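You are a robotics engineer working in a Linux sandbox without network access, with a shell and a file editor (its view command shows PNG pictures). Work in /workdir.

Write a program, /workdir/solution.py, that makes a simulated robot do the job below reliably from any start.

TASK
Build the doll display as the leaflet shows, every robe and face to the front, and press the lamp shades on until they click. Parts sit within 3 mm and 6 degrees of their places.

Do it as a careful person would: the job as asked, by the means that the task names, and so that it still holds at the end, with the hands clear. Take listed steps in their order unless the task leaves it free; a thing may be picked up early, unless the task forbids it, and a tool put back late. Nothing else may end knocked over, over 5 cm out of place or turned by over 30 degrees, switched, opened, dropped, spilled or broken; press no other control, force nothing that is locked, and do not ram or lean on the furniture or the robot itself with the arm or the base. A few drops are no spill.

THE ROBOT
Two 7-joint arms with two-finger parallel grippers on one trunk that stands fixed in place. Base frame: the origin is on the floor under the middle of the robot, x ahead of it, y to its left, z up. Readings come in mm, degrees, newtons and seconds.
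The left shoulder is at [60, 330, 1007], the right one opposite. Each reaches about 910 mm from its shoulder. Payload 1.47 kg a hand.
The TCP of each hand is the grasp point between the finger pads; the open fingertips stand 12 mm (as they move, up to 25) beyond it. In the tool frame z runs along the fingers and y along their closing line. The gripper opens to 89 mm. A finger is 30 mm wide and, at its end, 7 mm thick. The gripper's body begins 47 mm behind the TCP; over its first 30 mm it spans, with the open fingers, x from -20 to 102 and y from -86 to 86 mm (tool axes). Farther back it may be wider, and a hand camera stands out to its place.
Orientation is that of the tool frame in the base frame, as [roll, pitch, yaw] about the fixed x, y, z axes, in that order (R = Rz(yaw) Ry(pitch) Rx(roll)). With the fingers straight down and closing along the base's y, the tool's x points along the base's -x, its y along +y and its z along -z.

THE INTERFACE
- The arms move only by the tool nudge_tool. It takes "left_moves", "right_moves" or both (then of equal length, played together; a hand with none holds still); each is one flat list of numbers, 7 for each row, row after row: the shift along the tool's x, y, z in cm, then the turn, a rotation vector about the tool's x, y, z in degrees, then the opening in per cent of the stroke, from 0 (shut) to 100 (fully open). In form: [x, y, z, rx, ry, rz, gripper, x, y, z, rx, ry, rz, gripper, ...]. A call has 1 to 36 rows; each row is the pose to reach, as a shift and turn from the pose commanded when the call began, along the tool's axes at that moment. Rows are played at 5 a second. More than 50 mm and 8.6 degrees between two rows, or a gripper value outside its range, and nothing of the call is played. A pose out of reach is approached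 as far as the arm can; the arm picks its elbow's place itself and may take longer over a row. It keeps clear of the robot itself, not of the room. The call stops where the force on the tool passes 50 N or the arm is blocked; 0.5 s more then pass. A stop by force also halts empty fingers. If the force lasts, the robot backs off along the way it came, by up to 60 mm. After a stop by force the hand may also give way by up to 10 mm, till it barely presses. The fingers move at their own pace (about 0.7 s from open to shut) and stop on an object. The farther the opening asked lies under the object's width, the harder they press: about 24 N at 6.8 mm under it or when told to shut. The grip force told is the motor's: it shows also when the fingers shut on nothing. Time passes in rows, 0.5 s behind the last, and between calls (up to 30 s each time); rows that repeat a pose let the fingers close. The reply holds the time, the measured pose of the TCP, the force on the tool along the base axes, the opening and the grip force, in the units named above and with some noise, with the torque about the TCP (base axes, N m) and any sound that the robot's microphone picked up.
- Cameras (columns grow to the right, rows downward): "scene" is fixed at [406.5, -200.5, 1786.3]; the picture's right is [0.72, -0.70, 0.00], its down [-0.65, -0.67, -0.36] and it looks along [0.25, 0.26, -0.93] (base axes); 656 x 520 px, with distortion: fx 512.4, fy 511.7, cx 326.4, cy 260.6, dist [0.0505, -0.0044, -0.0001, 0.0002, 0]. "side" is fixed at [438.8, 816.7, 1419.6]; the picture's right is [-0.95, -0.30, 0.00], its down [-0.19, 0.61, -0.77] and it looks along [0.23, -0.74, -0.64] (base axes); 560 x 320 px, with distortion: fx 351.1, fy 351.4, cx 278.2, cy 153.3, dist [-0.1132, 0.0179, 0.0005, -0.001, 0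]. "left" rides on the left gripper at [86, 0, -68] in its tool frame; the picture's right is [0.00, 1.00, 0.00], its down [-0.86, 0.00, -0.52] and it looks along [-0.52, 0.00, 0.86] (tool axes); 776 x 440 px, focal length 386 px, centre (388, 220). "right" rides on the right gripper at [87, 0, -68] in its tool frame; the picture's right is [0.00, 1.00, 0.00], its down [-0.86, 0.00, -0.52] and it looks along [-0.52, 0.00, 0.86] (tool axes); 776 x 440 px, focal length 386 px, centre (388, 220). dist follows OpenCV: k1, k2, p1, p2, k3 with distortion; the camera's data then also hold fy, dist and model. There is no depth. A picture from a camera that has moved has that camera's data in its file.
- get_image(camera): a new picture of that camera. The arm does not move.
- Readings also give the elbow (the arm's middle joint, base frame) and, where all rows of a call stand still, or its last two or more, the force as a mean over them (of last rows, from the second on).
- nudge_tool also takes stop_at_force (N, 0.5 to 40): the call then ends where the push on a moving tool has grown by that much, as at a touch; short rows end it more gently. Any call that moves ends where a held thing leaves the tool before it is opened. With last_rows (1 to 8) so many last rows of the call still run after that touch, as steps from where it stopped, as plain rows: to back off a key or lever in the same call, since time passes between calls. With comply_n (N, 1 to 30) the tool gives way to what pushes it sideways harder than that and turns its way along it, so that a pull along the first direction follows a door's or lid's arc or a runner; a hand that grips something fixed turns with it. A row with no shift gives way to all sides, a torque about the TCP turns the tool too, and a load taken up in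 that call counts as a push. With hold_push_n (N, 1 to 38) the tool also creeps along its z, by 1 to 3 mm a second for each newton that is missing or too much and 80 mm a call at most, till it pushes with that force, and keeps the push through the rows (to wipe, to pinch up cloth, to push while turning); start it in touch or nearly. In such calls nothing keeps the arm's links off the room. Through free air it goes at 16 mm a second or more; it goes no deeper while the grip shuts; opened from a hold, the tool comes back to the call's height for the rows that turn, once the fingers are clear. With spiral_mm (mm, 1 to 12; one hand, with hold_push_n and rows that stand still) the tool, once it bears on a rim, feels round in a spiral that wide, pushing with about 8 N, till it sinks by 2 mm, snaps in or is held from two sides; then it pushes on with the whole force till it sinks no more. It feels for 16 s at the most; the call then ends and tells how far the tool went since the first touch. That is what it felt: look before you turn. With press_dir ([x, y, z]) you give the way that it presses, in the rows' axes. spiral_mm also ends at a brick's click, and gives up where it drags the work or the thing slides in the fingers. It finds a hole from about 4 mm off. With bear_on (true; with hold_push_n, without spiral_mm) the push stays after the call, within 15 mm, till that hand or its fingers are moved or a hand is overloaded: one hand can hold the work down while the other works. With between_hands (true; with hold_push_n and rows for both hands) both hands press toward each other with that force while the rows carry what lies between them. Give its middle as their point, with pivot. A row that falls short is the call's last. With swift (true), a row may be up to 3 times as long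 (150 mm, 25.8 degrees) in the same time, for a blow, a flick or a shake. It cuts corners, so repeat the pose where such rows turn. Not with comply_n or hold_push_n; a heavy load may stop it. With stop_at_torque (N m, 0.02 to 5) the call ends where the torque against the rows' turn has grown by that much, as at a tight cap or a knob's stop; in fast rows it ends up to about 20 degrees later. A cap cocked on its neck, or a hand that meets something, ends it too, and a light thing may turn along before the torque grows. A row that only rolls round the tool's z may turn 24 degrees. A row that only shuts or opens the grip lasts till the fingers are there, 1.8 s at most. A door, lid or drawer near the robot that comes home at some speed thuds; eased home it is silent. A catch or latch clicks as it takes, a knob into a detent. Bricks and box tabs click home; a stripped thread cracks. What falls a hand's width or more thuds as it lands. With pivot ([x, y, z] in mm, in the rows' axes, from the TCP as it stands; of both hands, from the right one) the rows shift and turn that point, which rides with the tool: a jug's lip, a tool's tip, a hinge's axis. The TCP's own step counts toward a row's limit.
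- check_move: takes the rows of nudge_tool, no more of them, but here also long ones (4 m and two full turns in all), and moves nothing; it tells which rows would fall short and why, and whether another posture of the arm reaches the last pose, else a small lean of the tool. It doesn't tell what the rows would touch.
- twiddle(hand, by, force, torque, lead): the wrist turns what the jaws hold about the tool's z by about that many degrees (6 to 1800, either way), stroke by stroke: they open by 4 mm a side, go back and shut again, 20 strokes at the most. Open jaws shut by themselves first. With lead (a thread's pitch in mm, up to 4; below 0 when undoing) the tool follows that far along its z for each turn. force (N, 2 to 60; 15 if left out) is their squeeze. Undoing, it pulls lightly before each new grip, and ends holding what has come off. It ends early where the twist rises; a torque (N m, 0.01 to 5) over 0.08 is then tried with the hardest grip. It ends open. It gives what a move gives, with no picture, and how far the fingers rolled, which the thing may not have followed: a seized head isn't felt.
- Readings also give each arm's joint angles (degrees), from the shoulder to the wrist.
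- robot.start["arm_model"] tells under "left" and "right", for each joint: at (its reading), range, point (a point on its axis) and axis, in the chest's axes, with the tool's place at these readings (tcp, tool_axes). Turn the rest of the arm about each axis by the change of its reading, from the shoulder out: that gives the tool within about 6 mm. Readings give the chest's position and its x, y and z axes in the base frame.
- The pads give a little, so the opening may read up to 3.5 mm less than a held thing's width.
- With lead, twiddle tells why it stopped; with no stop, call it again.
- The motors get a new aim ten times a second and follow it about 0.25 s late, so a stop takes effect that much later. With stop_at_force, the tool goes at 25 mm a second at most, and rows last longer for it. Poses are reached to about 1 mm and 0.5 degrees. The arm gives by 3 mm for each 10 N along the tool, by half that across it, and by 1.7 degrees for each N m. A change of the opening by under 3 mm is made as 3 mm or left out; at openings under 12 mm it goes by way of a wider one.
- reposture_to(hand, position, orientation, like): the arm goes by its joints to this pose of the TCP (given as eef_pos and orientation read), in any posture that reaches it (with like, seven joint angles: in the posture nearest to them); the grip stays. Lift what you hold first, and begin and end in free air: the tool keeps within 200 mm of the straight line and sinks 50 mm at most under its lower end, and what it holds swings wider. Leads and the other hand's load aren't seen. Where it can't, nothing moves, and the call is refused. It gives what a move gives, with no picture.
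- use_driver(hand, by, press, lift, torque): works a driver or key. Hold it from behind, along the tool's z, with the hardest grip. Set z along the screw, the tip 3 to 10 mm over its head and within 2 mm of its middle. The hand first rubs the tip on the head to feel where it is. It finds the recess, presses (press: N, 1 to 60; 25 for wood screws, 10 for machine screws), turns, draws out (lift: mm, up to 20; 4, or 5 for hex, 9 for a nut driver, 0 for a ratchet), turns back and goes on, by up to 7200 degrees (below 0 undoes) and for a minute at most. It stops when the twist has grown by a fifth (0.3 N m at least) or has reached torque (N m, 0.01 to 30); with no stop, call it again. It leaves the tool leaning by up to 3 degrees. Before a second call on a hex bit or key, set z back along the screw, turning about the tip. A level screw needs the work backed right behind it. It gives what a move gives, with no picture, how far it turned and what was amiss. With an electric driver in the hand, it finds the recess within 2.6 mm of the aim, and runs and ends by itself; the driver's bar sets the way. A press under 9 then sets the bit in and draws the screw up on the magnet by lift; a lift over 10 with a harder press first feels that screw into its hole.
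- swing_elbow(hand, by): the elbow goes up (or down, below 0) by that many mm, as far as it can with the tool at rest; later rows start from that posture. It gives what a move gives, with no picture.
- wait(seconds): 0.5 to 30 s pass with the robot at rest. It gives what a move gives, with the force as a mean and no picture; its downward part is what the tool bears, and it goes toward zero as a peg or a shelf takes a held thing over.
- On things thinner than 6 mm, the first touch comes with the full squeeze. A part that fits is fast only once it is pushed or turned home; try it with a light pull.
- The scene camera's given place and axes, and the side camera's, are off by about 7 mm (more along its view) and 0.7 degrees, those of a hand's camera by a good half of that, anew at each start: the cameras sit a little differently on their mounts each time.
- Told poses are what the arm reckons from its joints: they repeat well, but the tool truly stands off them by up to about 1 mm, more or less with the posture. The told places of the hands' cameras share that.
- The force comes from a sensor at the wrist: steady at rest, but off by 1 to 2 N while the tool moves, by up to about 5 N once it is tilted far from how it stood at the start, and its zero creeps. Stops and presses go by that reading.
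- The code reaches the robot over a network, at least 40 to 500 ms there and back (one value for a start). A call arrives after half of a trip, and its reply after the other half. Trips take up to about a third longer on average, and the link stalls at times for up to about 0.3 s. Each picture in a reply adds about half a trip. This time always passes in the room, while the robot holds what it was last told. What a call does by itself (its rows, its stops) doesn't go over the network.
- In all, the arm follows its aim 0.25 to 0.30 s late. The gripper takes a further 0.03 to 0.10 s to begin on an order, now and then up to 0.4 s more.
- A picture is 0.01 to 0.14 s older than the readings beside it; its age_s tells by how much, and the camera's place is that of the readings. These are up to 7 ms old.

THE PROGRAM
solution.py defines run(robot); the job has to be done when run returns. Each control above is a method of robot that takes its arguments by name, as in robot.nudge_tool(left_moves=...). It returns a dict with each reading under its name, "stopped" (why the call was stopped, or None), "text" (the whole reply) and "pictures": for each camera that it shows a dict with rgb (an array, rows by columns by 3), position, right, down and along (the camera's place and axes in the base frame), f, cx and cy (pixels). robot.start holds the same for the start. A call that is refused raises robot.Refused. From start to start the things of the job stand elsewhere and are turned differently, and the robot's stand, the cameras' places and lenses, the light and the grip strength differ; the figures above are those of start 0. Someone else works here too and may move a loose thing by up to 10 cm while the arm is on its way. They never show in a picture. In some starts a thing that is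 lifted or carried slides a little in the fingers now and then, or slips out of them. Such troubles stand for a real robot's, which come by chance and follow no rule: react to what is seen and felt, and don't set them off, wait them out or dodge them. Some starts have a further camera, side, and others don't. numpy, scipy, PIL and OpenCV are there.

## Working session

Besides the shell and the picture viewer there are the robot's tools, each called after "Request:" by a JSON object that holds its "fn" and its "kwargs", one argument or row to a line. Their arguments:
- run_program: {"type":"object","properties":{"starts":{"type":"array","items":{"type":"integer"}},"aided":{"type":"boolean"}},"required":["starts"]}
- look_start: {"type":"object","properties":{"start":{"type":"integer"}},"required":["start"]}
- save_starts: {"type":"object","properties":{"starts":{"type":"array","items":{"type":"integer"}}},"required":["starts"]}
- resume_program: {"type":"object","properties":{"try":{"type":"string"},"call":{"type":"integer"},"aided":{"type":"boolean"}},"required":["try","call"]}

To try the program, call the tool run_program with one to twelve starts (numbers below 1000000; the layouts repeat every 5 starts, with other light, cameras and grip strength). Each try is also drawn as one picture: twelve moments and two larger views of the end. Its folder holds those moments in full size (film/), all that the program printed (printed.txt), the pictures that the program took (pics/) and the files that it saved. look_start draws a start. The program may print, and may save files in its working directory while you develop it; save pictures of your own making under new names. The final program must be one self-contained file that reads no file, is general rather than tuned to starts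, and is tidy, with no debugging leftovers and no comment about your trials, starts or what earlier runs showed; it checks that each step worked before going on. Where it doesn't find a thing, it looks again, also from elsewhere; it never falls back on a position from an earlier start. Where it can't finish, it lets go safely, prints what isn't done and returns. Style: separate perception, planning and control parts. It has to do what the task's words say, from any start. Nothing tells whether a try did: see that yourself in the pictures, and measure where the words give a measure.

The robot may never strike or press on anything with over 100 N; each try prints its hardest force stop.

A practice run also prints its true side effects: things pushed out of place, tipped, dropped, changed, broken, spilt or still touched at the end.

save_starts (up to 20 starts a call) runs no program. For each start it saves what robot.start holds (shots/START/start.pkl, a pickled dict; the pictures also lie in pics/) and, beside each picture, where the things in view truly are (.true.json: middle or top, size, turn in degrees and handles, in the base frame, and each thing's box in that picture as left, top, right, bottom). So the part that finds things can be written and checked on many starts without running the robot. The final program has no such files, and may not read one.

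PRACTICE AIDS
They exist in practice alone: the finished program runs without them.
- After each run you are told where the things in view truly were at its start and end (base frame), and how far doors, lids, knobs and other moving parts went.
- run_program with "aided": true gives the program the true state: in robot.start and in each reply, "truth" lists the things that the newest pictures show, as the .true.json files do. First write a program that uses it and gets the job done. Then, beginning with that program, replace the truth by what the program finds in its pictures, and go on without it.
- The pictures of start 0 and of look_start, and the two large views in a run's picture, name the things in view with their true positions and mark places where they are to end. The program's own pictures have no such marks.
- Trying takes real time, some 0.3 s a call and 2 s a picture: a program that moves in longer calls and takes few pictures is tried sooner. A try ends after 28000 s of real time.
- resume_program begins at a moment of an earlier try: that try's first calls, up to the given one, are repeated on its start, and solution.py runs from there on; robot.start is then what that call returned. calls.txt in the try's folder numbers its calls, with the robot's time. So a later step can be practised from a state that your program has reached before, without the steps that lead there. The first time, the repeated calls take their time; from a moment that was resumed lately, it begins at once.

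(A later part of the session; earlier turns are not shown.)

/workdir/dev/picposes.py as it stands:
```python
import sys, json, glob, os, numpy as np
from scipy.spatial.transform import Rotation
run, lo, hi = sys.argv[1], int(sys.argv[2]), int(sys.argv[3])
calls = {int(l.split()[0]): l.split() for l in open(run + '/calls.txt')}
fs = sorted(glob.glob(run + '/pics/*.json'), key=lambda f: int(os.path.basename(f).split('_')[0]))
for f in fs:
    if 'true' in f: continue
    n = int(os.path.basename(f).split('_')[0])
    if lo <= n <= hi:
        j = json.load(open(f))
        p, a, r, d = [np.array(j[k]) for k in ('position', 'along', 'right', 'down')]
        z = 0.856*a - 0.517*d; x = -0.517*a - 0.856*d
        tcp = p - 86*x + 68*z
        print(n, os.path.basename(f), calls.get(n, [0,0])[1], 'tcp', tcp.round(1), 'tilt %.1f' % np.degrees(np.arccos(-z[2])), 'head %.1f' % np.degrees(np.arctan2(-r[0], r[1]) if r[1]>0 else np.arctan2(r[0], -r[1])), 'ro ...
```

Request:
{"fn": "run_program", "kwargs": {
  "starts": [125,126,127,128,129]
}}

```text
start 125: the program ran to its end; ended at 1066 s after 736 calls; force stops 0; side effects: none; picture: runs/053_start125/film.png
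truly, at the start (base frame, mm): black dais middle [715.0, 64.0, 755.0], turned -92.0 degrees; red step middle [560.0, 69.0, 765.0], turned -80.0 degrees; gold screen leaf middle [724.0, 365.0, 823.0], turned -2.0 degrees; gold screen leaf middle [723.0, 320.0, 823.0], turned -2.0 degrees; gold screen leaf middle [722.0, 267.0, 823.0], turned -2.0 degrees; blue doll body middle [823.0, -136.0, 763.0], turned -93.0 degrees; tall-hatted doll head middle [694.0, -215.0, 779.0], turned -94.0 degrees; purple doll body middle [571.0, -243.0, 763.0], turned -109.0 degrees; crowned doll head middle [690.0, -159.0, 773.0], turned -76.0 degrees; pink doll body middle [827.0, -226.0, 760.0], turned -59.0 degrees; bare doll head middle [747.0, -240.0, 771.0], turned -103.0 degrees; yellow doll body middle [557.0, -154.0, 760.0], turned -117.0 degrees; bare doll head middle [741.0, -128.0, 771.0], turned -67.0 degrees; green doll body middle [551.0, -315.0, 760.0], turned -94.0 degrees; bare doll head middle [744.0, -184.0, 771.0], turned -85.0 degrees; black lamp stem middle [594.0, 355.0, 785.0], turned -90.0 degrees
truly, at the end (base frame, mm): black dais middle [715.0, 64.0, 755.0], turned -92.0 degrees; red step middle [741.0, 63.0, 785.0], turned -92.0 degrees; gold screen leaf middle [787.0, 151.0, 823.0], turned -93.0 degrees; gold screen leaf middle [783.0, 61.0, 823.0], turned 88.0 degrees; gold screen leaf middle [779.0, -29.0, 823.0], turned 88.0 degrees; blue doll body middle [743.0, 105.0, 823.0], turned -91.0 degrees; tall-hatted doll head middle [744.0, 105.0, 863.0], turned -93.0 degrees; purple doll body middle [740.0, 21.0, 823.0], turned -92.0 degrees; crowned doll head middle [739.0, 21.0, 856.0], turned -92.0 degrees; pink doll body middle [672.0, 126.0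, 780.0], turned -92.0 degrees; bare doll head middle [667.0, 6.0, 807.0], turned -92.0 degrees; yellow doll body middle [669.0, 66.0, 780.0], turned -92.0 degrees; bare doll head middle [672.0, 126.0, 807.0], turned -93.0 degrees; green doll body middle [667.0, 6.0, 780.0], turned -92.0 degrees; bare doll head middle [669.0, 66.0, 807.0], turned -92.0 degrees; black lamp stem middle [737.0, -47.0, 823.0], turned -57.0 degrees
blue body: the blue body isn't where it was
middle leaf: it didn't come free

start 126: the program ran to its end; ended at 954 s after 589 calls; force stops 0; side effects: none; picture: runs/053_start126/film.png
truly, at the start (base frame, mm): black dais middle [729.0, 48.0, 755.0], turned -88.0 degrees; red step middle [563.0, 41.0, 765.0], turned -97.0 degrees; gold screen leaf middle [702.0, 354.0, 823.0], turned 4.0 degrees; gold screen leaf middle [705.0, 309.0, 823.0], turned 4.0 degrees; gold screen leaf middle [709.0, 256.0, 823.0], turned 4.0 degrees; blue doll body middle [822.0, -155.0, 763.0], turned -72.0 degrees; tall-hatted doll head middle [694.0, -243.0, 779.0], turned -94.0 degrees; purple doll body middle [614.0, -245.0, 763.0], turned -119.0 degrees; crowned doll head middle [691.0, -187.0, 773.0], turned -76.0 degrees; pink doll body middle [814.0, -265.0, 760.0], turned -77.0 degrees; bare doll head middle [748.0, -268.0, 771.0], turned -103.0 degrees; yellow doll body middle [558.0, -162.0, 760.0], turned -117.0 degrees; bare doll head middle [741.0, -156.0, 771.0], turned -67.0 degrees; green doll body middle [624.0, -327.0, 760.0], turned -97.0 degrees; bare doll head middle [745.0, -212.0, 771.0], turned -85.0 degrees; black lamp stem middle [568.0, 281.0, 785.0], turned -109.0 degrees
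truly, at the end (base frame, mm): black dais middle [729.0, 48.0, 755.0], turned -88.0 degrees; red step middle [755.0, 50.0, 785.0], turned 92.0 degrees; gold screen leaf middle [793.0, 141.0, 823.0], turned 92.0 degrees; gold screen leaf middle [797.0, 51.0, 823.0], turned 92.0 degrees; gold screen leaf middle [800.0, -39.0, 823.0], turned 92.0 degrees; blue doll body middle [754.0, 91.0, 823.0], turned -86.0 degrees; tall-hatted doll head middle [754.0, 92.0, 863.0], turned -87.0 degrees; purple doll body middle [757.0, 8.0, 823.0], turned -86.0 degrees; crowned doll head middle [757.0, 8.0, 856.0], turned -87.0 degrees; pink doll body middle [680.0, 107.0, 780.0], turned -86.0 degrees; bare doll head middle [686.0, -14.0, 807.0], turned -87.0 degrees; yellow doll body middle [683.0, 46.0, 780.0], turned -87.0 degrees; bare doll head middle [680.0, 107.0, 807.0], turned -87.0 degrees; green doll body middle [686.0, -14.0, 780.0], turned -86.0 degrees; bare doll head middle [683.0, 46.0, 807.0], turned -87.0 degrees; black lamp stem middle [751.0, 160.0, 823.0], turned -134.0 degrees

start 127: the program ran to its end; ended at 982 s after 654 calls; force stops 0; side effects: none; picture: runs/053_start127/film.png
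truly, at the start (base frame, mm): black dais middle [735.0, 65.0, 755.0], turned -91.0 degrees; red step middle [598.0, 92.0, 765.0], turned -91.0 degrees; gold screen leaf middle [724.0, 360.0, 823.0], turned -1.0 degrees; gold screen leaf middle [723.0, 315.0, 823.0], turned -1.0 degrees; gold screen leaf middle [723.0, 262.0, 823.0], turned -1.0 degrees; blue doll body middle [816.0, -135.0, 763.0], turned -77.0 degrees; tall-hatted doll head middle [697.0, -220.0, 779.0], turned -95.0 degrees; purple doll body middle [555.0, -256.0, 763.0], turned -88.0 degrees; crowned doll head middle [695.0, -164.0, 773.0], turned -77.0 degrees; pink doll body middle [812.0, -273.0, 760.0], turned -70.0 degrees; bare doll head middle [750.0, -247.0, 771.0], turned -104.0 degrees; yellow doll body middle [560.0, -112.0, 760.0], turned -123.0 degrees; bare doll head middle [747.0, -135.0, 771.0], turned -68.0 degrees; green doll body middle [634.0, -318.0, 760.0], turned -95.0 degrees; bare doll head middle [748.0, -191.0, 771.0], turned -86.0 degrees; black lamp stem middle [538.0, 328.0, 785.0], turned -81.0 degrees
truly, at the end (base frame, mm): black dais middle [735.0, 65.0, 755.0], turned -91.0 degrees; red step middle [761.0, 64.0, 785.0], turned -91.0 degrees; gold screen leaf middle [804.0, 154.0, 823.0], turned -91.0 degrees; gold screen leaf middle [803.0, 64.0, 823.0], turned -91.0 degrees; gold screen leaf middle [800.0, -27.0, 823.0], turned 89.0 degrees; blue doll body middle [762.0, 106.0, 823.0], turned -90.0 degrees; tall-hatted doll head middle [762.0, 105.0, 863.0], turned -92.0 degrees; purple doll body middle [760.0, 22.0, 823.0], turned -90.0 degrees; crowned doll head middle [761.0, 22.0, 856.0], turned -91.0 degrees; pink doll body middle [690.0, 126.0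, 780.0], turned -91.0 degrees; bare doll head middle [688.0, 6.0, 807.0], turned -91.0 degrees; yellow doll body middle [689.0, 66.0, 780.0], turned -91.0 degrees; bare doll head middle [689.0, 126.0, 807.0], turned -93.0 degrees; green doll body middle [688.0, 6.0, 780.0], turned -91.0 degrees; bare doll head middle [689.0, 66.0, 807.0], turned -91.0 degrees; black lamp stem middle [759.0, -46.0, 823.0], turned -51.0 degrees

start 128: the program ran to its end; ended at 1325 s after 720 calls; force stops 0; side effects: none; picture: runs/053_start128/film.png
truly, at the start (base frame, mm): black dais middle [726.0, 59.0, 755.0], turned -92.0 degrees; red step middle [590.0, 74.0, 765.0], turned -90.0 degrees; gold screen leaf middle [755.0, 364.0, 823.0], turned -13.0 degrees; gold screen leaf middle [745.0, 320.0, 823.0], turned -13.0 degrees; gold screen leaf middle [734.0, 269.0, 823.0], turned -13.0 degrees; blue doll body middle [837.0, -155.0, 763.0], turned -102.0 degrees; tall-hatted doll head middle [699.0, -238.0, 779.0], turned -97.0 degrees; purple doll body middle [595.0, -248.0, 763.0], turned -92.0 degrees; crowned doll head middle [699.0, -182.0, 773.0], turned -79.0 degrees; pink doll body middle [833.0, -251.0, 760.0], turned -71.0 degrees; bare doll head middle [751.0, -266.0, 771.0], turned -106.0 degrees; yellow doll body middle [564.0, -107.0, 760.0], turned -111.0 degrees; bare doll head middle [751.0, -154.0, 771.0], turned -70.0 degrees; green doll body middle [602.0, -359.0, 760.0], turned -91.0 degrees; bare doll head middle [751.0, -210.0, 771.0], turned -88.0 degrees; black lamp stem middle [548.0, 341.0, 785.0], turned -83.0 degrees
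truly, at the end (base frame, mm): black dais middle [726.0, 59.0, 755.0], turned -92.0 degrees; red step middle [752.0, 58.0, 785.0], turned -93.0 degrees; gold screen leaf middle [797.0, 146.0, 823.0], turned -92.0 degrees; gold screen leaf middle [794.0, 56.0, 823.0], turned -92.0 degrees; gold screen leaf middle [790.0, -34.0, 823.0], turned -92.0 degrees; blue doll body middle [754.0, 100.0, 823.0], turned -91.0 degrees; tall-hatted doll head middle [754.0, 100.0, 863.0], turned -92.0 degrees; purple doll body middle [750.0, 16.0, 823.0], turned -92.0 degrees; crowned doll head middle [751.0, 16.0, 856.0], turned -92.0 degrees; pink doll body middle [682.0, 121.0, 780.0], turned -91.0 degrees; bare doll head middle [677.0, 1.0, 807.0], turned -93.0 degrees; yellow doll body middle [680.0, 61.0, 780.0], turned -91.0 degrees; bare doll head middle [682.0, 121.0, 807.0], turned -92.0 degrees; green doll body middle [677.0, 1.0, 780.0], turned -92.0 degrees; bare doll head middle [680.0, 61.0, 807.0], turned -92.0 degrees; black lamp stem middle [747.0, -52.0, 823.0], turned -60.0 degrees
pink tree: the pink tree isn't where it was

start 129: the program ran to its end; ended at 855 s after 601 calls; force stops 0; side effects: none; picture: runs/053_start129/film.png
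truly, at the start (base frame, mm): black dais middle [732.0, 63.0, 755.0], turned -85.0 degrees; red step middle [565.0, 52.0, 765.0], turned -95.0 degrees; gold screen leaf middle [723.0, 369.0, 823.0], turned 1.0 degrees; gold screen leaf middle [724.0, 324.0, 823.0], turned 1.0 degrees; gold screen leaf middle [726.0, 271.0, 823.0], turned 1.0 degrees; blue doll body middle [831.0, -150.0, 763.0], turned -84.0 degrees; tall-hatted doll head middle [694.0, -220.0, 779.0], turned -96.0 degrees; purple doll body middle [601.0, -228.0, 763.0], turned -98.0 degrees; crowned doll head middle [694.0, -164.0, 773.0], turned -78.0 degrees; pink doll body middle [817.0, -225.0, 760.0], turned -68.0 degrees; bare doll head middle [747.0, -248.0, 771.0], turned -105.0 degrees; yellow doll body middle [606.0, -137.0, 760.0], turned -102.0 degrees; bare doll head middle [746.0, -136.0, 771.0], turned -69.0 degrees; green doll body middle [634.0, -334.0, 760.0], turned -74.0 degrees; bare doll head middle [746.0, -192.0, 771.0], turned -87.0 degrees; black lamp stem middle [608.0, 360.0, 785.0], turned -98.0 degrees
truly, at the end (base frame, mm): black dais middle [732.0, 63.0, 755.0], turned -85.0 degrees; red step middle [759.0, 66.0, 785.0], turned 95.0 degrees; gold screen leaf middle [792.0, 159.0, 823.0], turned -85.0 degrees; gold screen leaf middle [800.0, 69.0, 823.0], turned 95.0 degrees; gold screen leaf middle [808.0, -21.0, 823.0], turned 95.0 degrees; blue doll body middle [755.0, 107.0, 823.0], turned -83.0 degrees; tall-hatted doll head middle [755.0, 107.0, 863.0], turned -85.0 degrees; purple doll body middle [762.0, 24.0, 823.0], turned -84.0 degrees; crowned doll head middle [762.0, 23.0, 856.0], turned -85.0 degrees; pink doll body middle [681.0, 119.0,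 780.0], turned -84.0 degrees; bare doll head middle [692.0, -1.0, 807.0], turned -84.0 degrees; yellow doll body middle [686.0, 59.0, 780.0], turned -84.0 degrees; bare doll head middle [681.0, 119.0, 807.0], turned -84.0 degrees; green doll body middle [692.0, -1.0, 780.0], turned -84.0 degrees; bare doll head middle [686.0, 59.0, 807.0], turned -84.0 degrees; black lamp stem middle [769.0, -44.0, 823.0], turned -77.0 degrees
```

```bash
cd /workdir; cat > dev/ends.py <<'E'
import sys,glob,os
from PIL import Image, ImageDraw
ims=[]
for run in sys.argv[1:]:
    fs=sorted(glob.glob(f'runs/{run}/pics/*_left.png'),key=lambda f:int(os.path.basename(f).split('_')[0]))
    im=Image.open(fs[-3]).convert('RGB'); ImageDraw.Draw(im).text((5,5),run,fill=(255,255,0)); ims.append(im)
o=Image.new('RGB',(776*2,440*((len(ims)+1)//2)))
for i,im in enumerate(ims): o.paste(im,((i%2)*776,(i//2)*440))
o.save('/tmp/m.png')
E
python3 dev/ends.py 053_start125 053_start126 053_start127 053_start128 053_start129 052_start123
```

```text
(no output)
```

View /tmp/m.png

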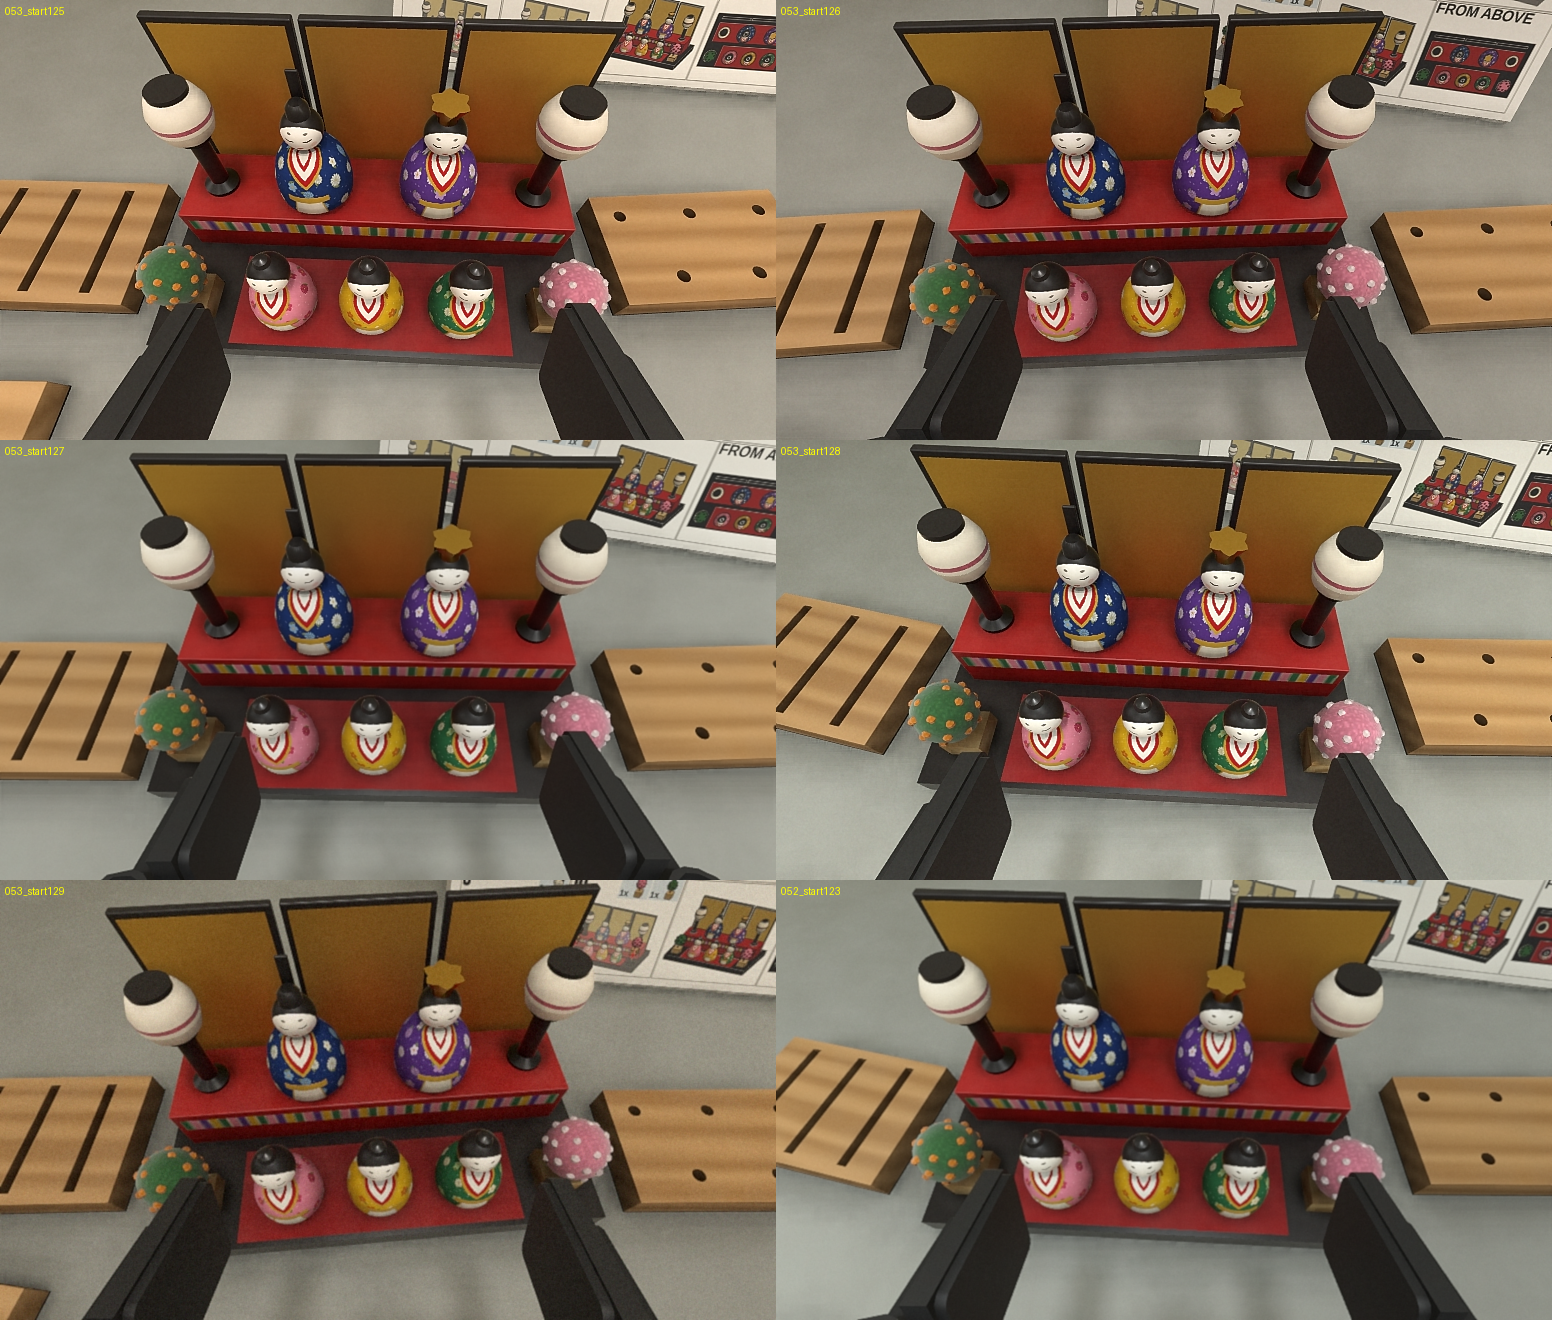

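View /workdir/runs/053_start128/film.png

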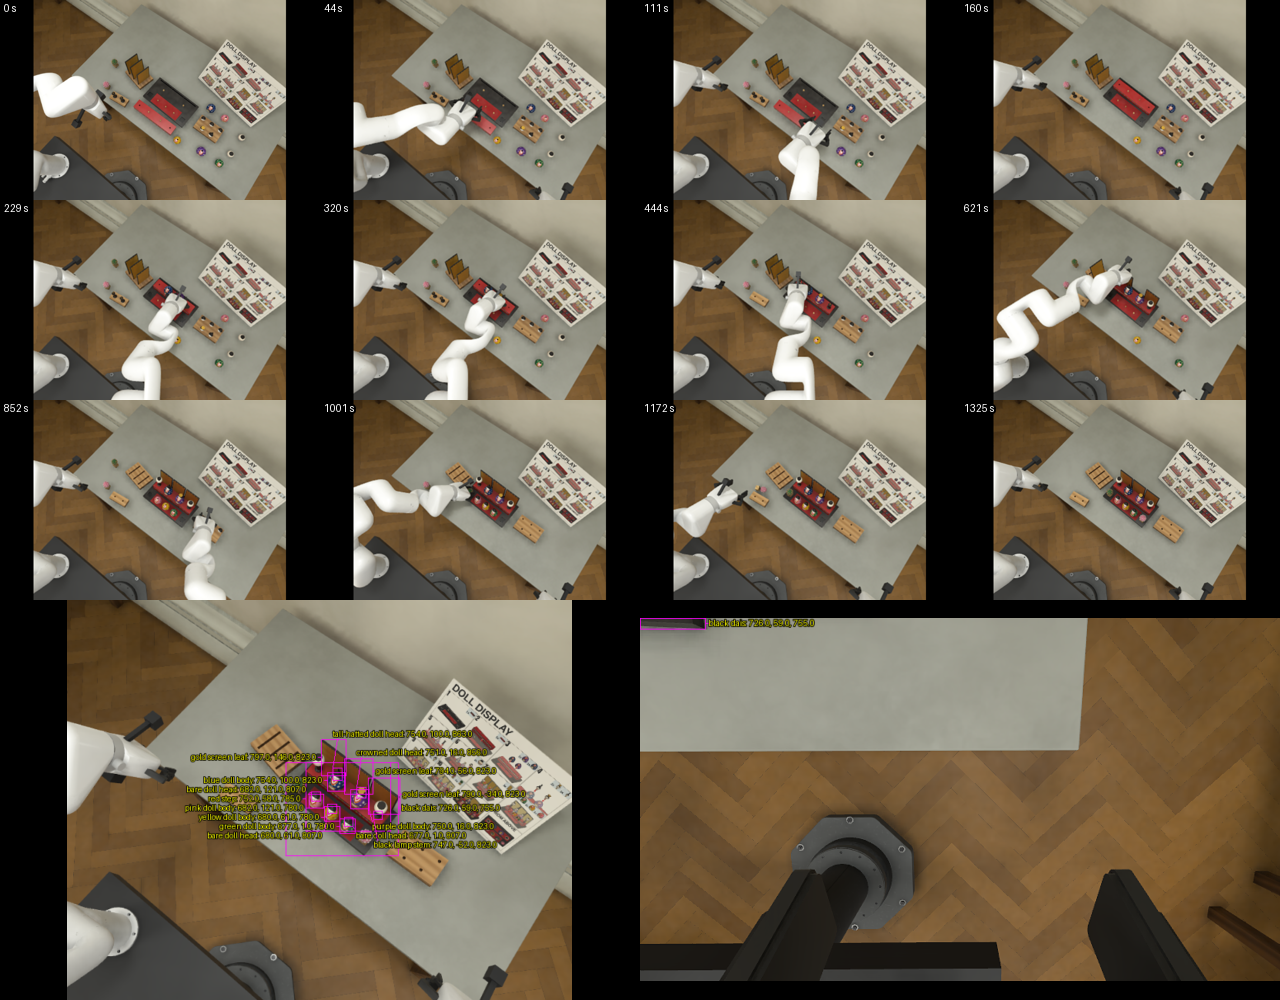

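Request:
{"fn": "run_program", "kwargs": {
  "starts": [130,131,132,133,134]
}}

```text
start 130: the program ran to its end; ended at 977 s after 614 calls; force stops 0; side effects: none; picture: runs/054_start130/film.png
truly, at the start (base frame, mm): black dais middle [715.0, 64.0, 755.0], turned -92.0 degrees; red step middle [560.0, 68.0, 765.0], turned -80.0 degrees; gold screen leaf middle [724.0, 365.0, 823.0], turned -2.0 degrees; gold screen leaf middle [723.0, 320.0, 823.0], turned -2.0 degrees; gold screen leaf middle [722.0, 267.0, 823.0], turned -2.0 degrees; blue doll body middle [823.0, -136.0, 763.0], turned -93.0 degrees; tall-hatted doll head middle [694.0, -215.0, 779.0], turned -94.0 degrees; purple doll body middle [571.0, -243.0, 763.0], turned -109.0 degrees; crowned doll head middle [690.0, -159.0, 773.0], turned -76.0 degrees; pink doll body middle [827.0, -226.0, 760.0], turned -59.0 degrees; bare doll head middle [747.0, -240.0, 771.0], turned -103.0 degrees; yellow doll body middle [557.0, -154.0, 760.0], turned -117.0 degrees; bare doll head middle [741.0, -128.0, 771.0], turned -67.0 degrees; green doll body middle [551.0, -315.0, 760.0], turned -94.0 degrees; bare doll head middle [744.0, -184.0, 771.0], turned -85.0 degrees; black lamp stem middle [594.0, 354.0, 785.0], turned -91.0 degrees
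truly, at the end (base frame, mm): black dais middle [715.0, 64.0, 755.0], turned -92.0 degrees; red step middle [741.0, 63.0, 785.0], turned -92.0 degrees; gold screen leaf middle [786.0, 150.0, 823.0], turned -93.0 degrees; gold screen leaf middle [783.0, 61.0, 823.0], turned -92.0 degrees; gold screen leaf middle [779.0, -29.0, 823.0], turned 88.0 degrees; blue doll body middle [744.0, 105.0, 823.0], turned -92.0 degrees; tall-hatted doll head middle [744.0, 105.0, 863.0], turned -92.0 degrees; purple doll body middle [740.0, 21.0, 823.0], turned -92.0 degrees; crowned doll head middle [740.0, 21.0, 856.0], turned -92.0 degrees; pink doll body middle [672.0, 126.0, 780.0], turned -92.0 degrees; bare doll head middle [667.0, 6.0, 807.0], turned -92.0 degrees; yellow doll body middle [669.0, 66.0, 780.0], turned -92.0 degrees; bare doll head middle [672.0, 126.0, 807.0], turned -92.0 degrees; green doll body middle [667.0, 6.0, 780.0], turned -91.0 degrees; bare doll head middle [669.0, 66.0, 807.0], turned -93.0 degrees; black lamp stem middle [746.0, 173.0, 823.0], turned -73.0 degrees

start 131: the program ran to its end; ended at 926 s after 608 calls; force stops 0; side effects: none; picture: runs/054_start131/film.png
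truly, at the start (base frame, mm): black dais middle [729.0, 48.0, 755.0], turned -88.0 degrees; red step middle [563.0, 41.0, 765.0], turned -97.0 degrees; gold screen leaf middle [702.0, 354.0, 823.0], turned 4.0 degrees; gold screen leaf middle [705.0, 309.0, 823.0], turned 4.0 degrees; gold screen leaf middle [709.0, 256.0, 823.0], turned 4.0 degrees; blue doll body middle [822.0, -155.0, 763.0], turned -72.0 degrees; tall-hatted doll head middle [694.0, -243.0, 779.0], turned -94.0 degrees; purple doll body middle [614.0, -245.0, 763.0], turned -119.0 degrees; crowned doll head middle [691.0, -187.0, 773.0], turned -76.0 degrees; pink doll body middle [814.0, -265.0, 760.0], turned -77.0 degrees; bare doll head middle [748.0, -268.0, 771.0], turned -103.0 degrees; yellow doll body middle [558.0, -162.0, 760.0], turned -117.0 degrees; bare doll head middle [741.0, -156.0, 771.0], turned -67.0 degrees; green doll body middle [624.0, -327.0, 760.0], turned -97.0 degrees; bare doll head middle [745.0, -212.0, 771.0], turned -85.0 degrees; black lamp stem middle [568.0, 281.0, 785.0], turned -109.0 degrees
truly, at the end (base frame, mm): black dais middle [729.0, 48.0, 755.0], turned -88.0 degrees; red step middle [755.0, 49.0, 785.0], turned 92.0 degrees; gold screen leaf middle [793.0, 141.0, 823.0], turned 92.0 degrees; gold screen leaf middle [797.0, 51.0, 823.0], turned 92.0 degrees; gold screen leaf middle [800.0, -39.0, 823.0], turned 92.0 degrees; blue doll body middle [753.0, 92.0, 823.0], turned -87.0 degrees; tall-hatted doll head middle [753.0, 91.0, 863.0], turned -87.0 degrees; purple doll body middle [757.0, 7.0, 823.0], turned -87.0 degrees; crowned doll head middle [757.0, 8.0, 856.0], turned -88.0 degrees; pink doll body middle [680.0, 107.0, 780.0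], turned -86.0 degrees; bare doll head middle [686.0, -13.0, 807.0], turned -87.0 degrees; yellow doll body middle [683.0, 46.0, 780.0], turned -87.0 degrees; bare doll head middle [681.0, 107.0, 807.0], turned -87.0 degrees; green doll body middle [685.0, -13.0, 780.0], turned -87.0 degrees; bare doll head middle [683.0, 46.0, 807.0], turned -88.0 degrees; black lamp stem middle [760.0, -60.0, 823.0], turned -78.0 degrees

start 132: the program ran to its end; ended at 959 s after 587 calls; force stops 0; side effects: none; picture: runs/054_start132/film.png
truly, at the start (base frame, mm): black dais middle [735.0, 65.0, 755.0], turned -91.0 degrees; red step middle [598.0, 92.0, 765.0], turned -91.0 degrees; gold screen leaf middle [724.0, 360.0, 823.0], turned -1.0 degrees; gold screen leaf middle [723.0, 315.0, 823.0], turned -1.0 degrees; gold screen leaf middle [723.0, 262.0, 823.0], turned -1.0 degrees; blue doll body middle [816.0, -135.0, 763.0], turned -77.0 degrees; tall-hatted doll head middle [697.0, -220.0, 779.0], turned -95.0 degrees; purple doll body middle [555.0, -256.0, 763.0], turned -88.0 degrees; crowned doll head middle [695.0, -164.0, 773.0], turned -77.0 degrees; pink doll body middle [812.0, -273.0, 760.0], turned -70.0 degrees; bare doll head middle [750.0, -247.0, 771.0], turned -104.0 degrees; yellow doll body middle [560.0, -112.0, 760.0], turned -123.0 degrees; bare doll head middle [747.0, -135.0, 771.0], turned -68.0 degrees; green doll body middle [634.0, -318.0, 760.0], turned -95.0 degrees; bare doll head middle [748.0, -191.0, 771.0], turned -86.0 degrees; black lamp stem middle [538.0, 328.0, 785.0], turned -81.0 degrees
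truly, at the end (base frame, mm): black dais middle [735.0, 65.0, 755.0], turned -91.0 degrees; red step middle [761.0, 64.0, 785.0], turned -91.0 degrees; gold screen leaf middle [804.0, 153.0, 823.0], turned -91.0 degrees; gold screen leaf middle [803.0, 63.0, 823.0], turned -91.0 degrees; gold screen leaf middle [800.0, -27.0, 823.0], turned 89.0 degrees; blue doll body middle [762.0, 106.0, 823.0], turned -91.0 degrees; tall-hatted doll head middle [762.0, 106.0, 863.0], turned -91.0 degrees; purple doll body middle [760.0, 23.0, 823.0], turned -91.0 degrees; crowned doll head middle [760.0, 23.0, 856.0], turned -92.0 degrees; pink doll body middle [690.0, 126.0, 780.0], turned -90.0 degrees; bare doll head middle [688.0, 6.0, 807.0], turned -91.0 degrees; yellow doll body middle [689.0, 66.0, 780.0], turned -90.0 degrees; bare doll head middle [691.0, 125.0, 807.0], turned -92.0 degrees; green doll body middle [688.0, 6.0, 780.0], turned -90.0 degrees; bare doll head middle [689.0, 66.0, 807.0], turned -91.0 degrees; black lamp stem middle [764.0, 175.0, 823.0], turned -118.0 degrees

start 133: the program ran to its end; ended at 1168 s after 603 calls; force stops 0; side effects: none; picture: runs/054_start133/film.png
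truly, at the start (base frame, mm): black dais middle [726.0, 59.0, 755.0], turned -92.0 degrees; red step middle [590.0, 74.0, 765.0], turned -90.0 degrees; gold screen leaf middle [755.0, 364.0, 823.0], turned -13.0 degrees; gold screen leaf middle [745.0, 320.0, 823.0], turned -13.0 degrees; gold screen leaf middle [734.0, 269.0, 823.0], turned -13.0 degrees; blue doll body middle [837.0, -155.0, 763.0], turned -102.0 degrees; tall-hatted doll head middle [699.0, -238.0, 779.0], turned -97.0 degrees; purple doll body middle [595.0, -248.0, 763.0], turned -92.0 degrees; crowned doll head middle [699.0, -182.0, 773.0], turned -79.0 degrees; pink doll body middle [833.0, -251.0, 760.0], turned -71.0 degrees; bare doll head middle [751.0, -266.0, 771.0], turned -106.0 degrees; yellow doll body middle [564.0, -107.0, 760.0], turned -111.0 degrees; bare doll head middle [751.0, -154.0, 771.0], turned -70.0 degrees; green doll body middle [602.0, -359.0, 760.0], turned -91.0 degrees; bare doll head middle [751.0, -210.0, 771.0], turned -88.0 degrees; black lamp stem middle [548.0, 341.0, 785.0], turned -83.0 degrees
truly, at the end (base frame, mm): black dais middle [726.0, 59.0, 755.0], turned -92.0 degrees; red step middle [752.0, 57.0, 785.0], turned -92.0 degrees; gold screen leaf middle [797.0, 146.0, 823.0], turned -92.0 degrees; gold screen leaf middle [794.0, 56.0, 823.0], turned -92.0 degrees; gold screen leaf middle [790.0, -34.0, 823.0], turned -92.0 degrees; blue doll body middle [754.0, 99.0, 823.0], turned -92.0 degrees; tall-hatted doll head middle [754.0, 99.0, 863.0], turned -92.0 degrees; purple doll body middle [750.0, 15.0, 823.0], turned -91.0 degrees; crowned doll head middle [750.0, 15.0, 856.0], turned -92.0 degrees; pink doll body middle [682.0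, 121.0, 780.0], turned -92.0 degrees; bare doll head middle [677.0, 2.0, 807.0], turned -92.0 degrees; yellow doll body middle [680.0, 61.0, 780.0], turned -92.0 degrees; bare doll head middle [682.0, 121.0, 807.0], turned -93.0 degrees; green doll body middle [677.0, 1.0, 780.0], turned -93.0 degrees; bare doll head middle [680.0, 60.0, 807.0], turned -93.0 degrees; black lamp stem middle [748.0, -53.0, 823.0], turned -64.0 degrees

start 134: the program ran to its end; ended at 1004 s after 688 calls; force stops 0; side effects: none; picture: runs/054_start134/film.png
truly, at the start (base frame, mm): black dais middle [732.0, 63.0, 755.0], turned -85.0 degrees; red step middle [565.0, 52.0, 765.0], turned -95.0 degrees; gold screen leaf middle [723.0, 369.0, 823.0], turned 1.0 degrees; gold screen leaf middle [724.0, 324.0, 823.0], turned 1.0 degrees; gold screen leaf middle [726.0, 271.0, 823.0], turned 1.0 degrees; blue doll body middle [831.0, -150.0, 763.0], turned -84.0 degrees; tall-hatted doll head middle [694.0, -220.0, 779.0], turned -96.0 degrees; purple doll body middle [601.0, -228.0, 763.0], turned -98.0 degrees; crowned doll head middle [694.0, -164.0, 773.0], turned -78.0 degrees; pink doll body middle [817.0, -225.0, 760.0], turned -68.0 degrees; bare doll head middle [747.0, -248.0, 771.0], turned -105.0 degrees; yellow doll body middle [606.0, -137.0, 760.0], turned -102.0 degrees; bare doll head middle [746.0, -136.0, 771.0], turned -69.0 degrees; green doll body middle [634.0, -334.0, 760.0], turned -74.0 degrees; bare doll head middle [746.0, -192.0, 771.0], turned -87.0 degrees; black lamp stem middle [608.0, 360.0, 785.0], turned -98.0 degrees
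truly, at the end (base frame, mm): black dais middle [732.0, 63.0, 755.0], turned -85.0 degrees; red step middle [759.0, 65.0, 785.0], turned 95.0 degrees; gold screen leaf middle [792.0, 159.0, 823.0], turned -85.0 degrees; gold screen leaf middle [800.0, 69.0, 823.0], turned 95.0 degrees; gold screen leaf middle [807.0, -20.0, 823.0], turned 95.0 degrees; blue doll body middle [755.0, 107.0, 823.0], turned -84.0 degrees; tall-hatted doll head middle [755.0, 106.0, 863.0], turned -86.0 degrees; purple doll body middle [763.0, 23.0, 823.0], turned -84.0 degrees; crowned doll head middle [762.0, 23.0, 856.0], turned -85.0 degrees; pink doll body middle [681.0, 118.0, 780.0], turned -85.0 degrees; bare doll head middle [692.0, -1.0, 807.0], turned -84.0 degrees; yellow doll body middle [686.0, 59.0, 780.0], turned -85.0 degrees; bare doll head middle [682.0, 118.0, 807.0], turned -86.0 degrees; green doll body middle [692.0, -1.0, 780.0], turned -84.0 degrees; bare doll head middle [686.0, 59.0, 807.0], turned -85.0 degrees; black lamp stem middle [749.0, 175.0, 823.0], turned -77.0 degrees
purple body: the purple body isn't where it was
```

```bash
cd /workdir; python3 dev/ends.py 054_start130 054_start131 054_start132 054_start133 054_start134; cmp solution.py final_053.py && echo same; grep -nE "open\(|pickle|import |truth|DEBUG|start [0-9]|trial" solution.py; sed -n 1,30p solution.py; awk 'length>121' solution.py | wc -l; python3 -m pyflakes solution.py 2>&1 | head
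```

```text
same
6:from collections import Counter, defaultdict
7:from contextlib import suppress
8:from dataclasses import dataclass
9:from functools import cached_property, lru_cache
10:from itertools import product
12:import cv2
13:import numpy as np
14:from scipy.linalg import eigvalsh
15:from scipy.ndimage import gaussian_filter1d, maximum_filter, maximum_filter1d
16:from scipy.spatial import ConvexHull
17:from scipy.spatial.transform import Rotation
"""Builds the doll display of the leaflet with two arms and their hand cameras.

Lengths are in mm and angles in degrees. A thing's frame has its origin under its middle, x to its back,
y to the left as seen from the front, and z up.
"""
from collections import Counter, defaultdict
from contextlib import suppress
from dataclasses import dataclass
from functools import cached_property, lru_cache
from itertools import product

import cv2
import numpy as np
from scipy.linalg import eigvalsh
from scipy.ndimage import gaussian_filter1d, maximum_filter, maximum_filter1d
from scipy.spatial import ConvexHull
from scipy.spatial.transform import Rotation

# ------------------------------------------------------------------------------------------------ geometry

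UP = np.array([0., 0., 1.])


def unit(v):
    v = np.asarray(v, float)
    return v / np.maximum(np.linalg.norm(v, axis=-1, keepdims=True), 1e-9)


def wrap(angle, period=360.):
    return (angle + period / 2) % period - period / 2
0
python3.13: No module named pyflakes
```

View /tmp/m.png

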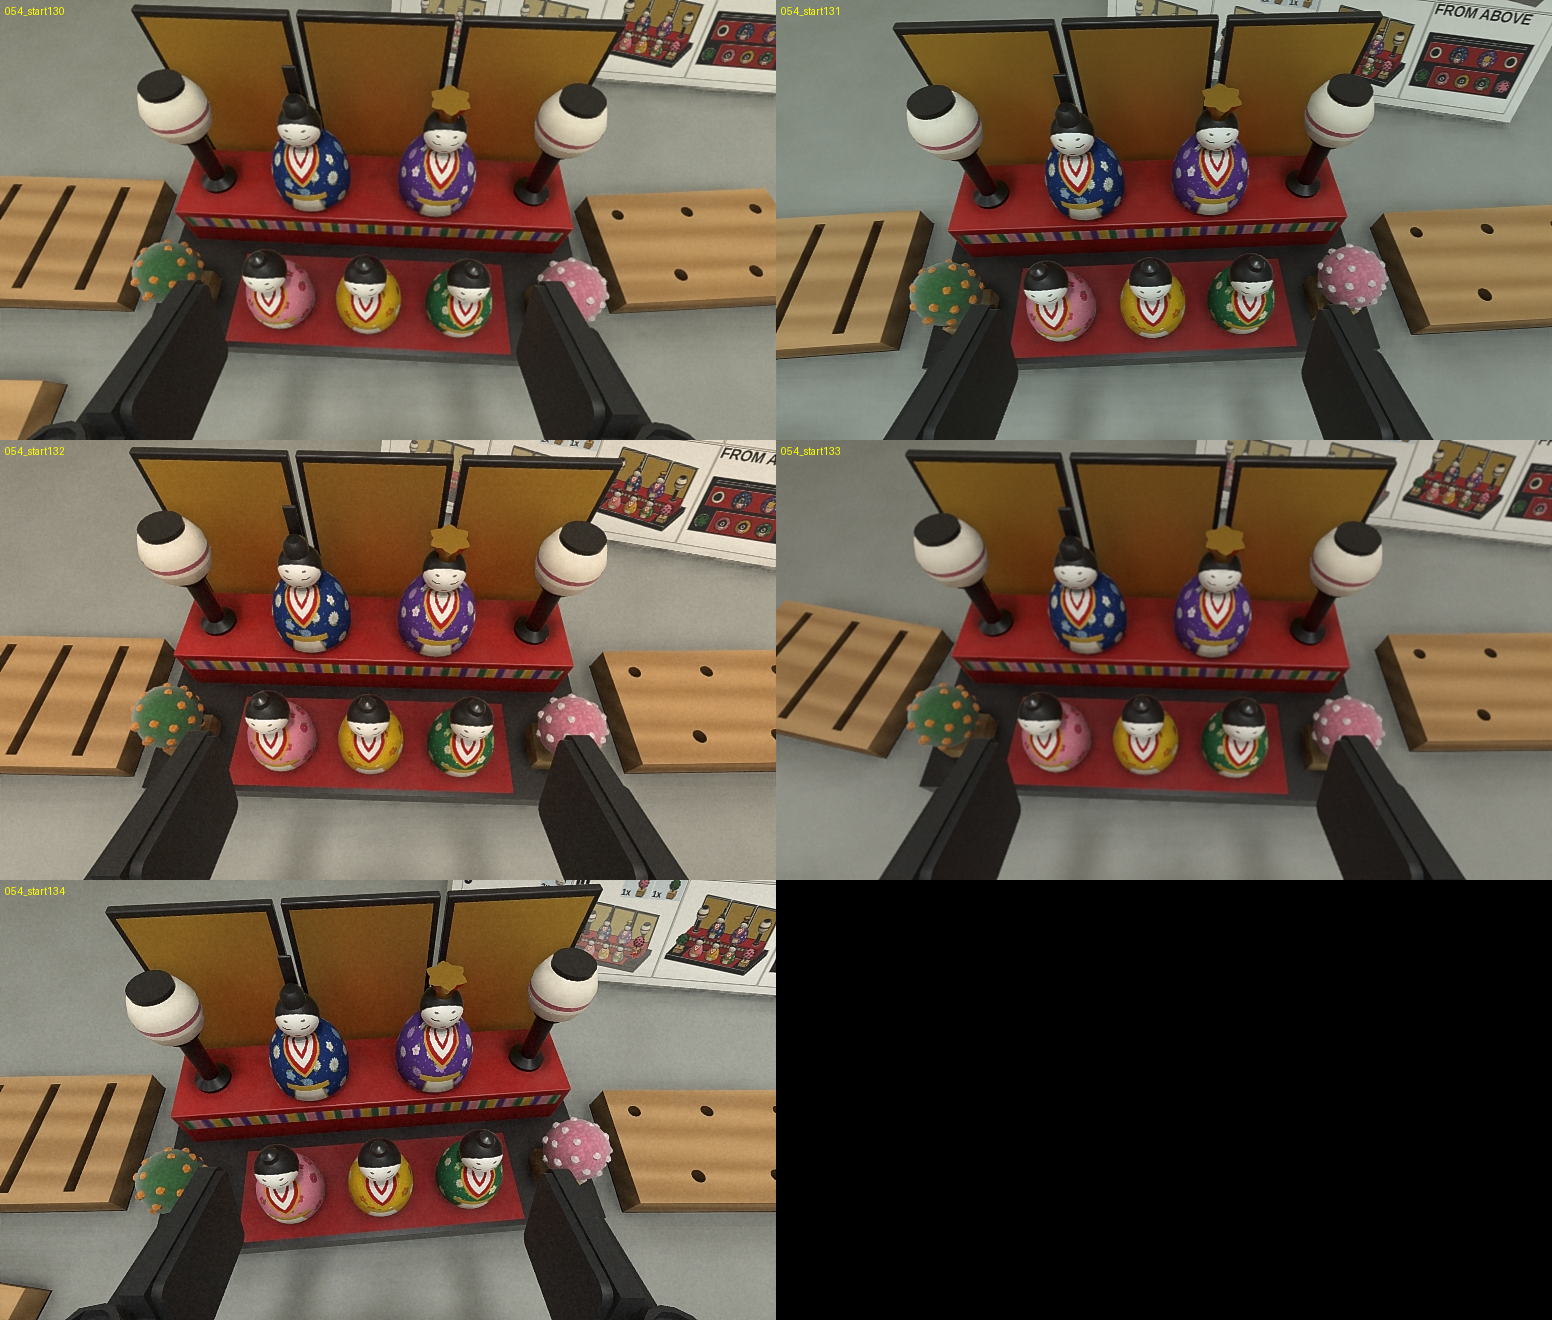

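```bash
cd /workdir; export OMP_NUM_THREADS=1; for r in 053_start125 054_start134; do echo $r; python3 dev/picposes.py runs/$r 60 135 2>/dev/null | cut -c1-80; done; echo 128; python3 dev/picposes.py runs/053_start128 575 640 2>/dev/null | cut -c1-80; for r in runs/05[34]_start*; do echo -n "$r touch-ups: "; python3 dev/picposes.py $r 0 2000 2>/dev/null | grep -E "left.*95[6-9]\.[0-9]?\] tilt 4[45]" | wc -l; done
```

```text
053_start125
67 067_left.json 108.7 tcp [557.5  69.5 826. ] tilt 35.0 head -80.3 roll 0.1
71 071_left.json 113.0 tcp [558.7  68.7 773.2] tilt 35.0 head -80.2 roll 0.1
76 076_left.json 121.1 tcp [557.6  69.7 792.1] tilt 34.9 head -79.8 roll 0.1
79 079_left.json 125.9 tcp [739.7 104.7 817.1] tilt 35.2 head 88.2 roll -0.2
84 084_left.json 135.2 tcp [738.6  63.8 811.4] tilt 34.9 head 87.7 roll 0.1
90 090_left.json 144.5 tcp [739.1  64.4 844.6] tilt 35.2 head 87.8 roll -0.1
97 097_right.json 148.6 tcp [ 819.1 -136.7  821.4] tilt 39.8 head 14.4 roll 0.1
110 110_left.json 164.5 tcp [ 552.3  399.  1045.1] tilt 31.1 head 0.2 roll 0.2
115 115_left.json 170.7 tcp [ 652.   360.  1027.3] tilt 45.2 head 9.9 roll 0.0
119 119_left.json 173.8 tcp [ 480.7  303.  1002.8] tilt 51.7 head -10.2 roll -0.
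124 124_left.json 178.5 tcp [ 523.4  158.2 1045.7] tilt 31.0 head -14.7 roll 0.1
127 127_left.json 181.1 tcp [ 696.    88.7 1002.5] tilt 34.9 head -65.0 roll 0.1
133 133_left.json 189.3 tcp [589.8  86.  986.4] tilt 54.9 head 4.8 roll -0.1
054_start134
62 062_right.json 107.8 tcp [593.  -88.2 978.6] tilt 54.8 head -5.0 roll 0.0
71 071_left.json 122.1 tcp [565.6  49.5 826.3] tilt 35.1 head 84.5 roll -0.0
75 075_left.json 126.3 tcp [565.6  49.9 772.7] tilt 35.1 head 84.5 roll 0.0
79 079_left.json 133.9 tcp [565.4  49.4 792. ] tilt 35.1 head 84.9 roll -0.0
84 084_left.json 141.2 tcp [755.5 106.6 815.4] tilt 35.3 head -84.9 roll 0.2
88 088_left.json 147.6 tcp [759.3  67.1 810.6] tilt 35.3 head -84.9 roll 0.1
94 094_left.json 153.6 tcp [759.6  67.7 845.7] tilt 35.1 head -84.8 roll 0.1
102 102_right.json 166.4 tcp [ 828.4 -154.4  821.6] tilt 45.0 head 50.7 roll -0.
106 106_right.json 170.5 tcp [ 829.1 -154.1  768.1] tilt 45.0 head 50.2 roll -0.
110 110_right.json 177.8 tcp [ 829.1 -152.9  787.2] tilt 44.9 head 50.7 roll -0.
114 114_right.json 182.0 tcp [727.   73.  849.5] tilt 44.6 head 50.3 roll -0.2
118 118_right.json 190.1 tcp [753.  103.6 846.2] tilt 44.2 head 50.4 roll 0.1
124 124_right.json 195.5 tcp [752.1 102.6 881. ] tilt 44.9 head 50.4 roll -0.2
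131 131_right.json 200.4 tcp [ 596.8 -228.7  821.6] tilt 44.8 head -0.1 roll 0.1
128
579 579_right.json 1046.5 tcp [673.5   1.  865.7] tilt 43.4 head -3.1 roll 0.2
586 586_left.json 1059.5 tcp [708.5 484.9 843.5] tilt 39.6 head -20.3 roll -0.1
589 589_left.json 1062.5 tcp [709.9 483.8 796.7] tilt 40.0 head -19.0 roll -0.2
593 593_left.json 1069.2 tcp [709.3 484.6 810.2] tilt 40.1 head -19.0 roll -0.2
596 596_left.json 1071.3 tcp [646.3 198.7 829.1] tilt 39.7 head -20.1 roll -0.3
600 600_left.json 1076.1 tcp [681.6 184.2 823.9] tilt 39.4 head -20.1 roll -0.2
606 606_left.json 1085.2 tcp [681.6 183.9 856.1] tilt 39.2 head -20.3 roll 0.2
612 612_left.json 1094.9 tcp [564.8 421.7 843.3] tilt 40.0 head 19.1 roll -0.3
621 621_left.json 1109.1 tcp [ 549.4  402.4 1042.6] tilt 30.8 head 0.0 roll -0.1
625 625_left.json 1116.6 tcp [ 648.7  363.1 1023.6] tilt 44.9 head 10.0 roll -0.
629 629_left.json 1120.8 tcp [479.6 306.9 997.6] tilt 52.2 head -10.0 roll -0.3
633 633_left.json 1128.3 tcp [ 521.2  163.3 1042.3] tilt 30.9 head -14.6 roll -0
637 637_left.json 1132.3 tcp [698.   95.5 998.7] tilt 34.9 head -64.9 roll -0.2
runs/053_start125 touch-ups: 2
runs/053_start126 touch-ups: 0
runs/053_start127 touch-ups: 4
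runs/053_start128 touch-ups: 3
runs/053_start129 touch-ups: 1
runs/054_start130 touch-ups: 2
runs/054_start131 touch-ups: 1
runs/054_start132 touch-ups: 1
runs/054_start133 touch-ups: 3
runs/054_start134 touch-ups: 1
```

```bash
cd /workdir; python3 - <<'E'
from PIL import Image, ImageDraw
fs=['053_start125/pics/097_right','053_start128/pics/612_left','054_start134/pics/131_right']
o=Image.new('RGB',(582*3,330))
for i,f in enumerate(fs):
    im=Image.open(f'runs/{f}.png').convert('RGB').resize((582,330)); ImageDraw.Draw(im).text((5,5),f,fill=(255,255,0)); o.paste(im,(582*i,0))
o.save('/tmp/m.png')
E
```

```text
(no output)
```

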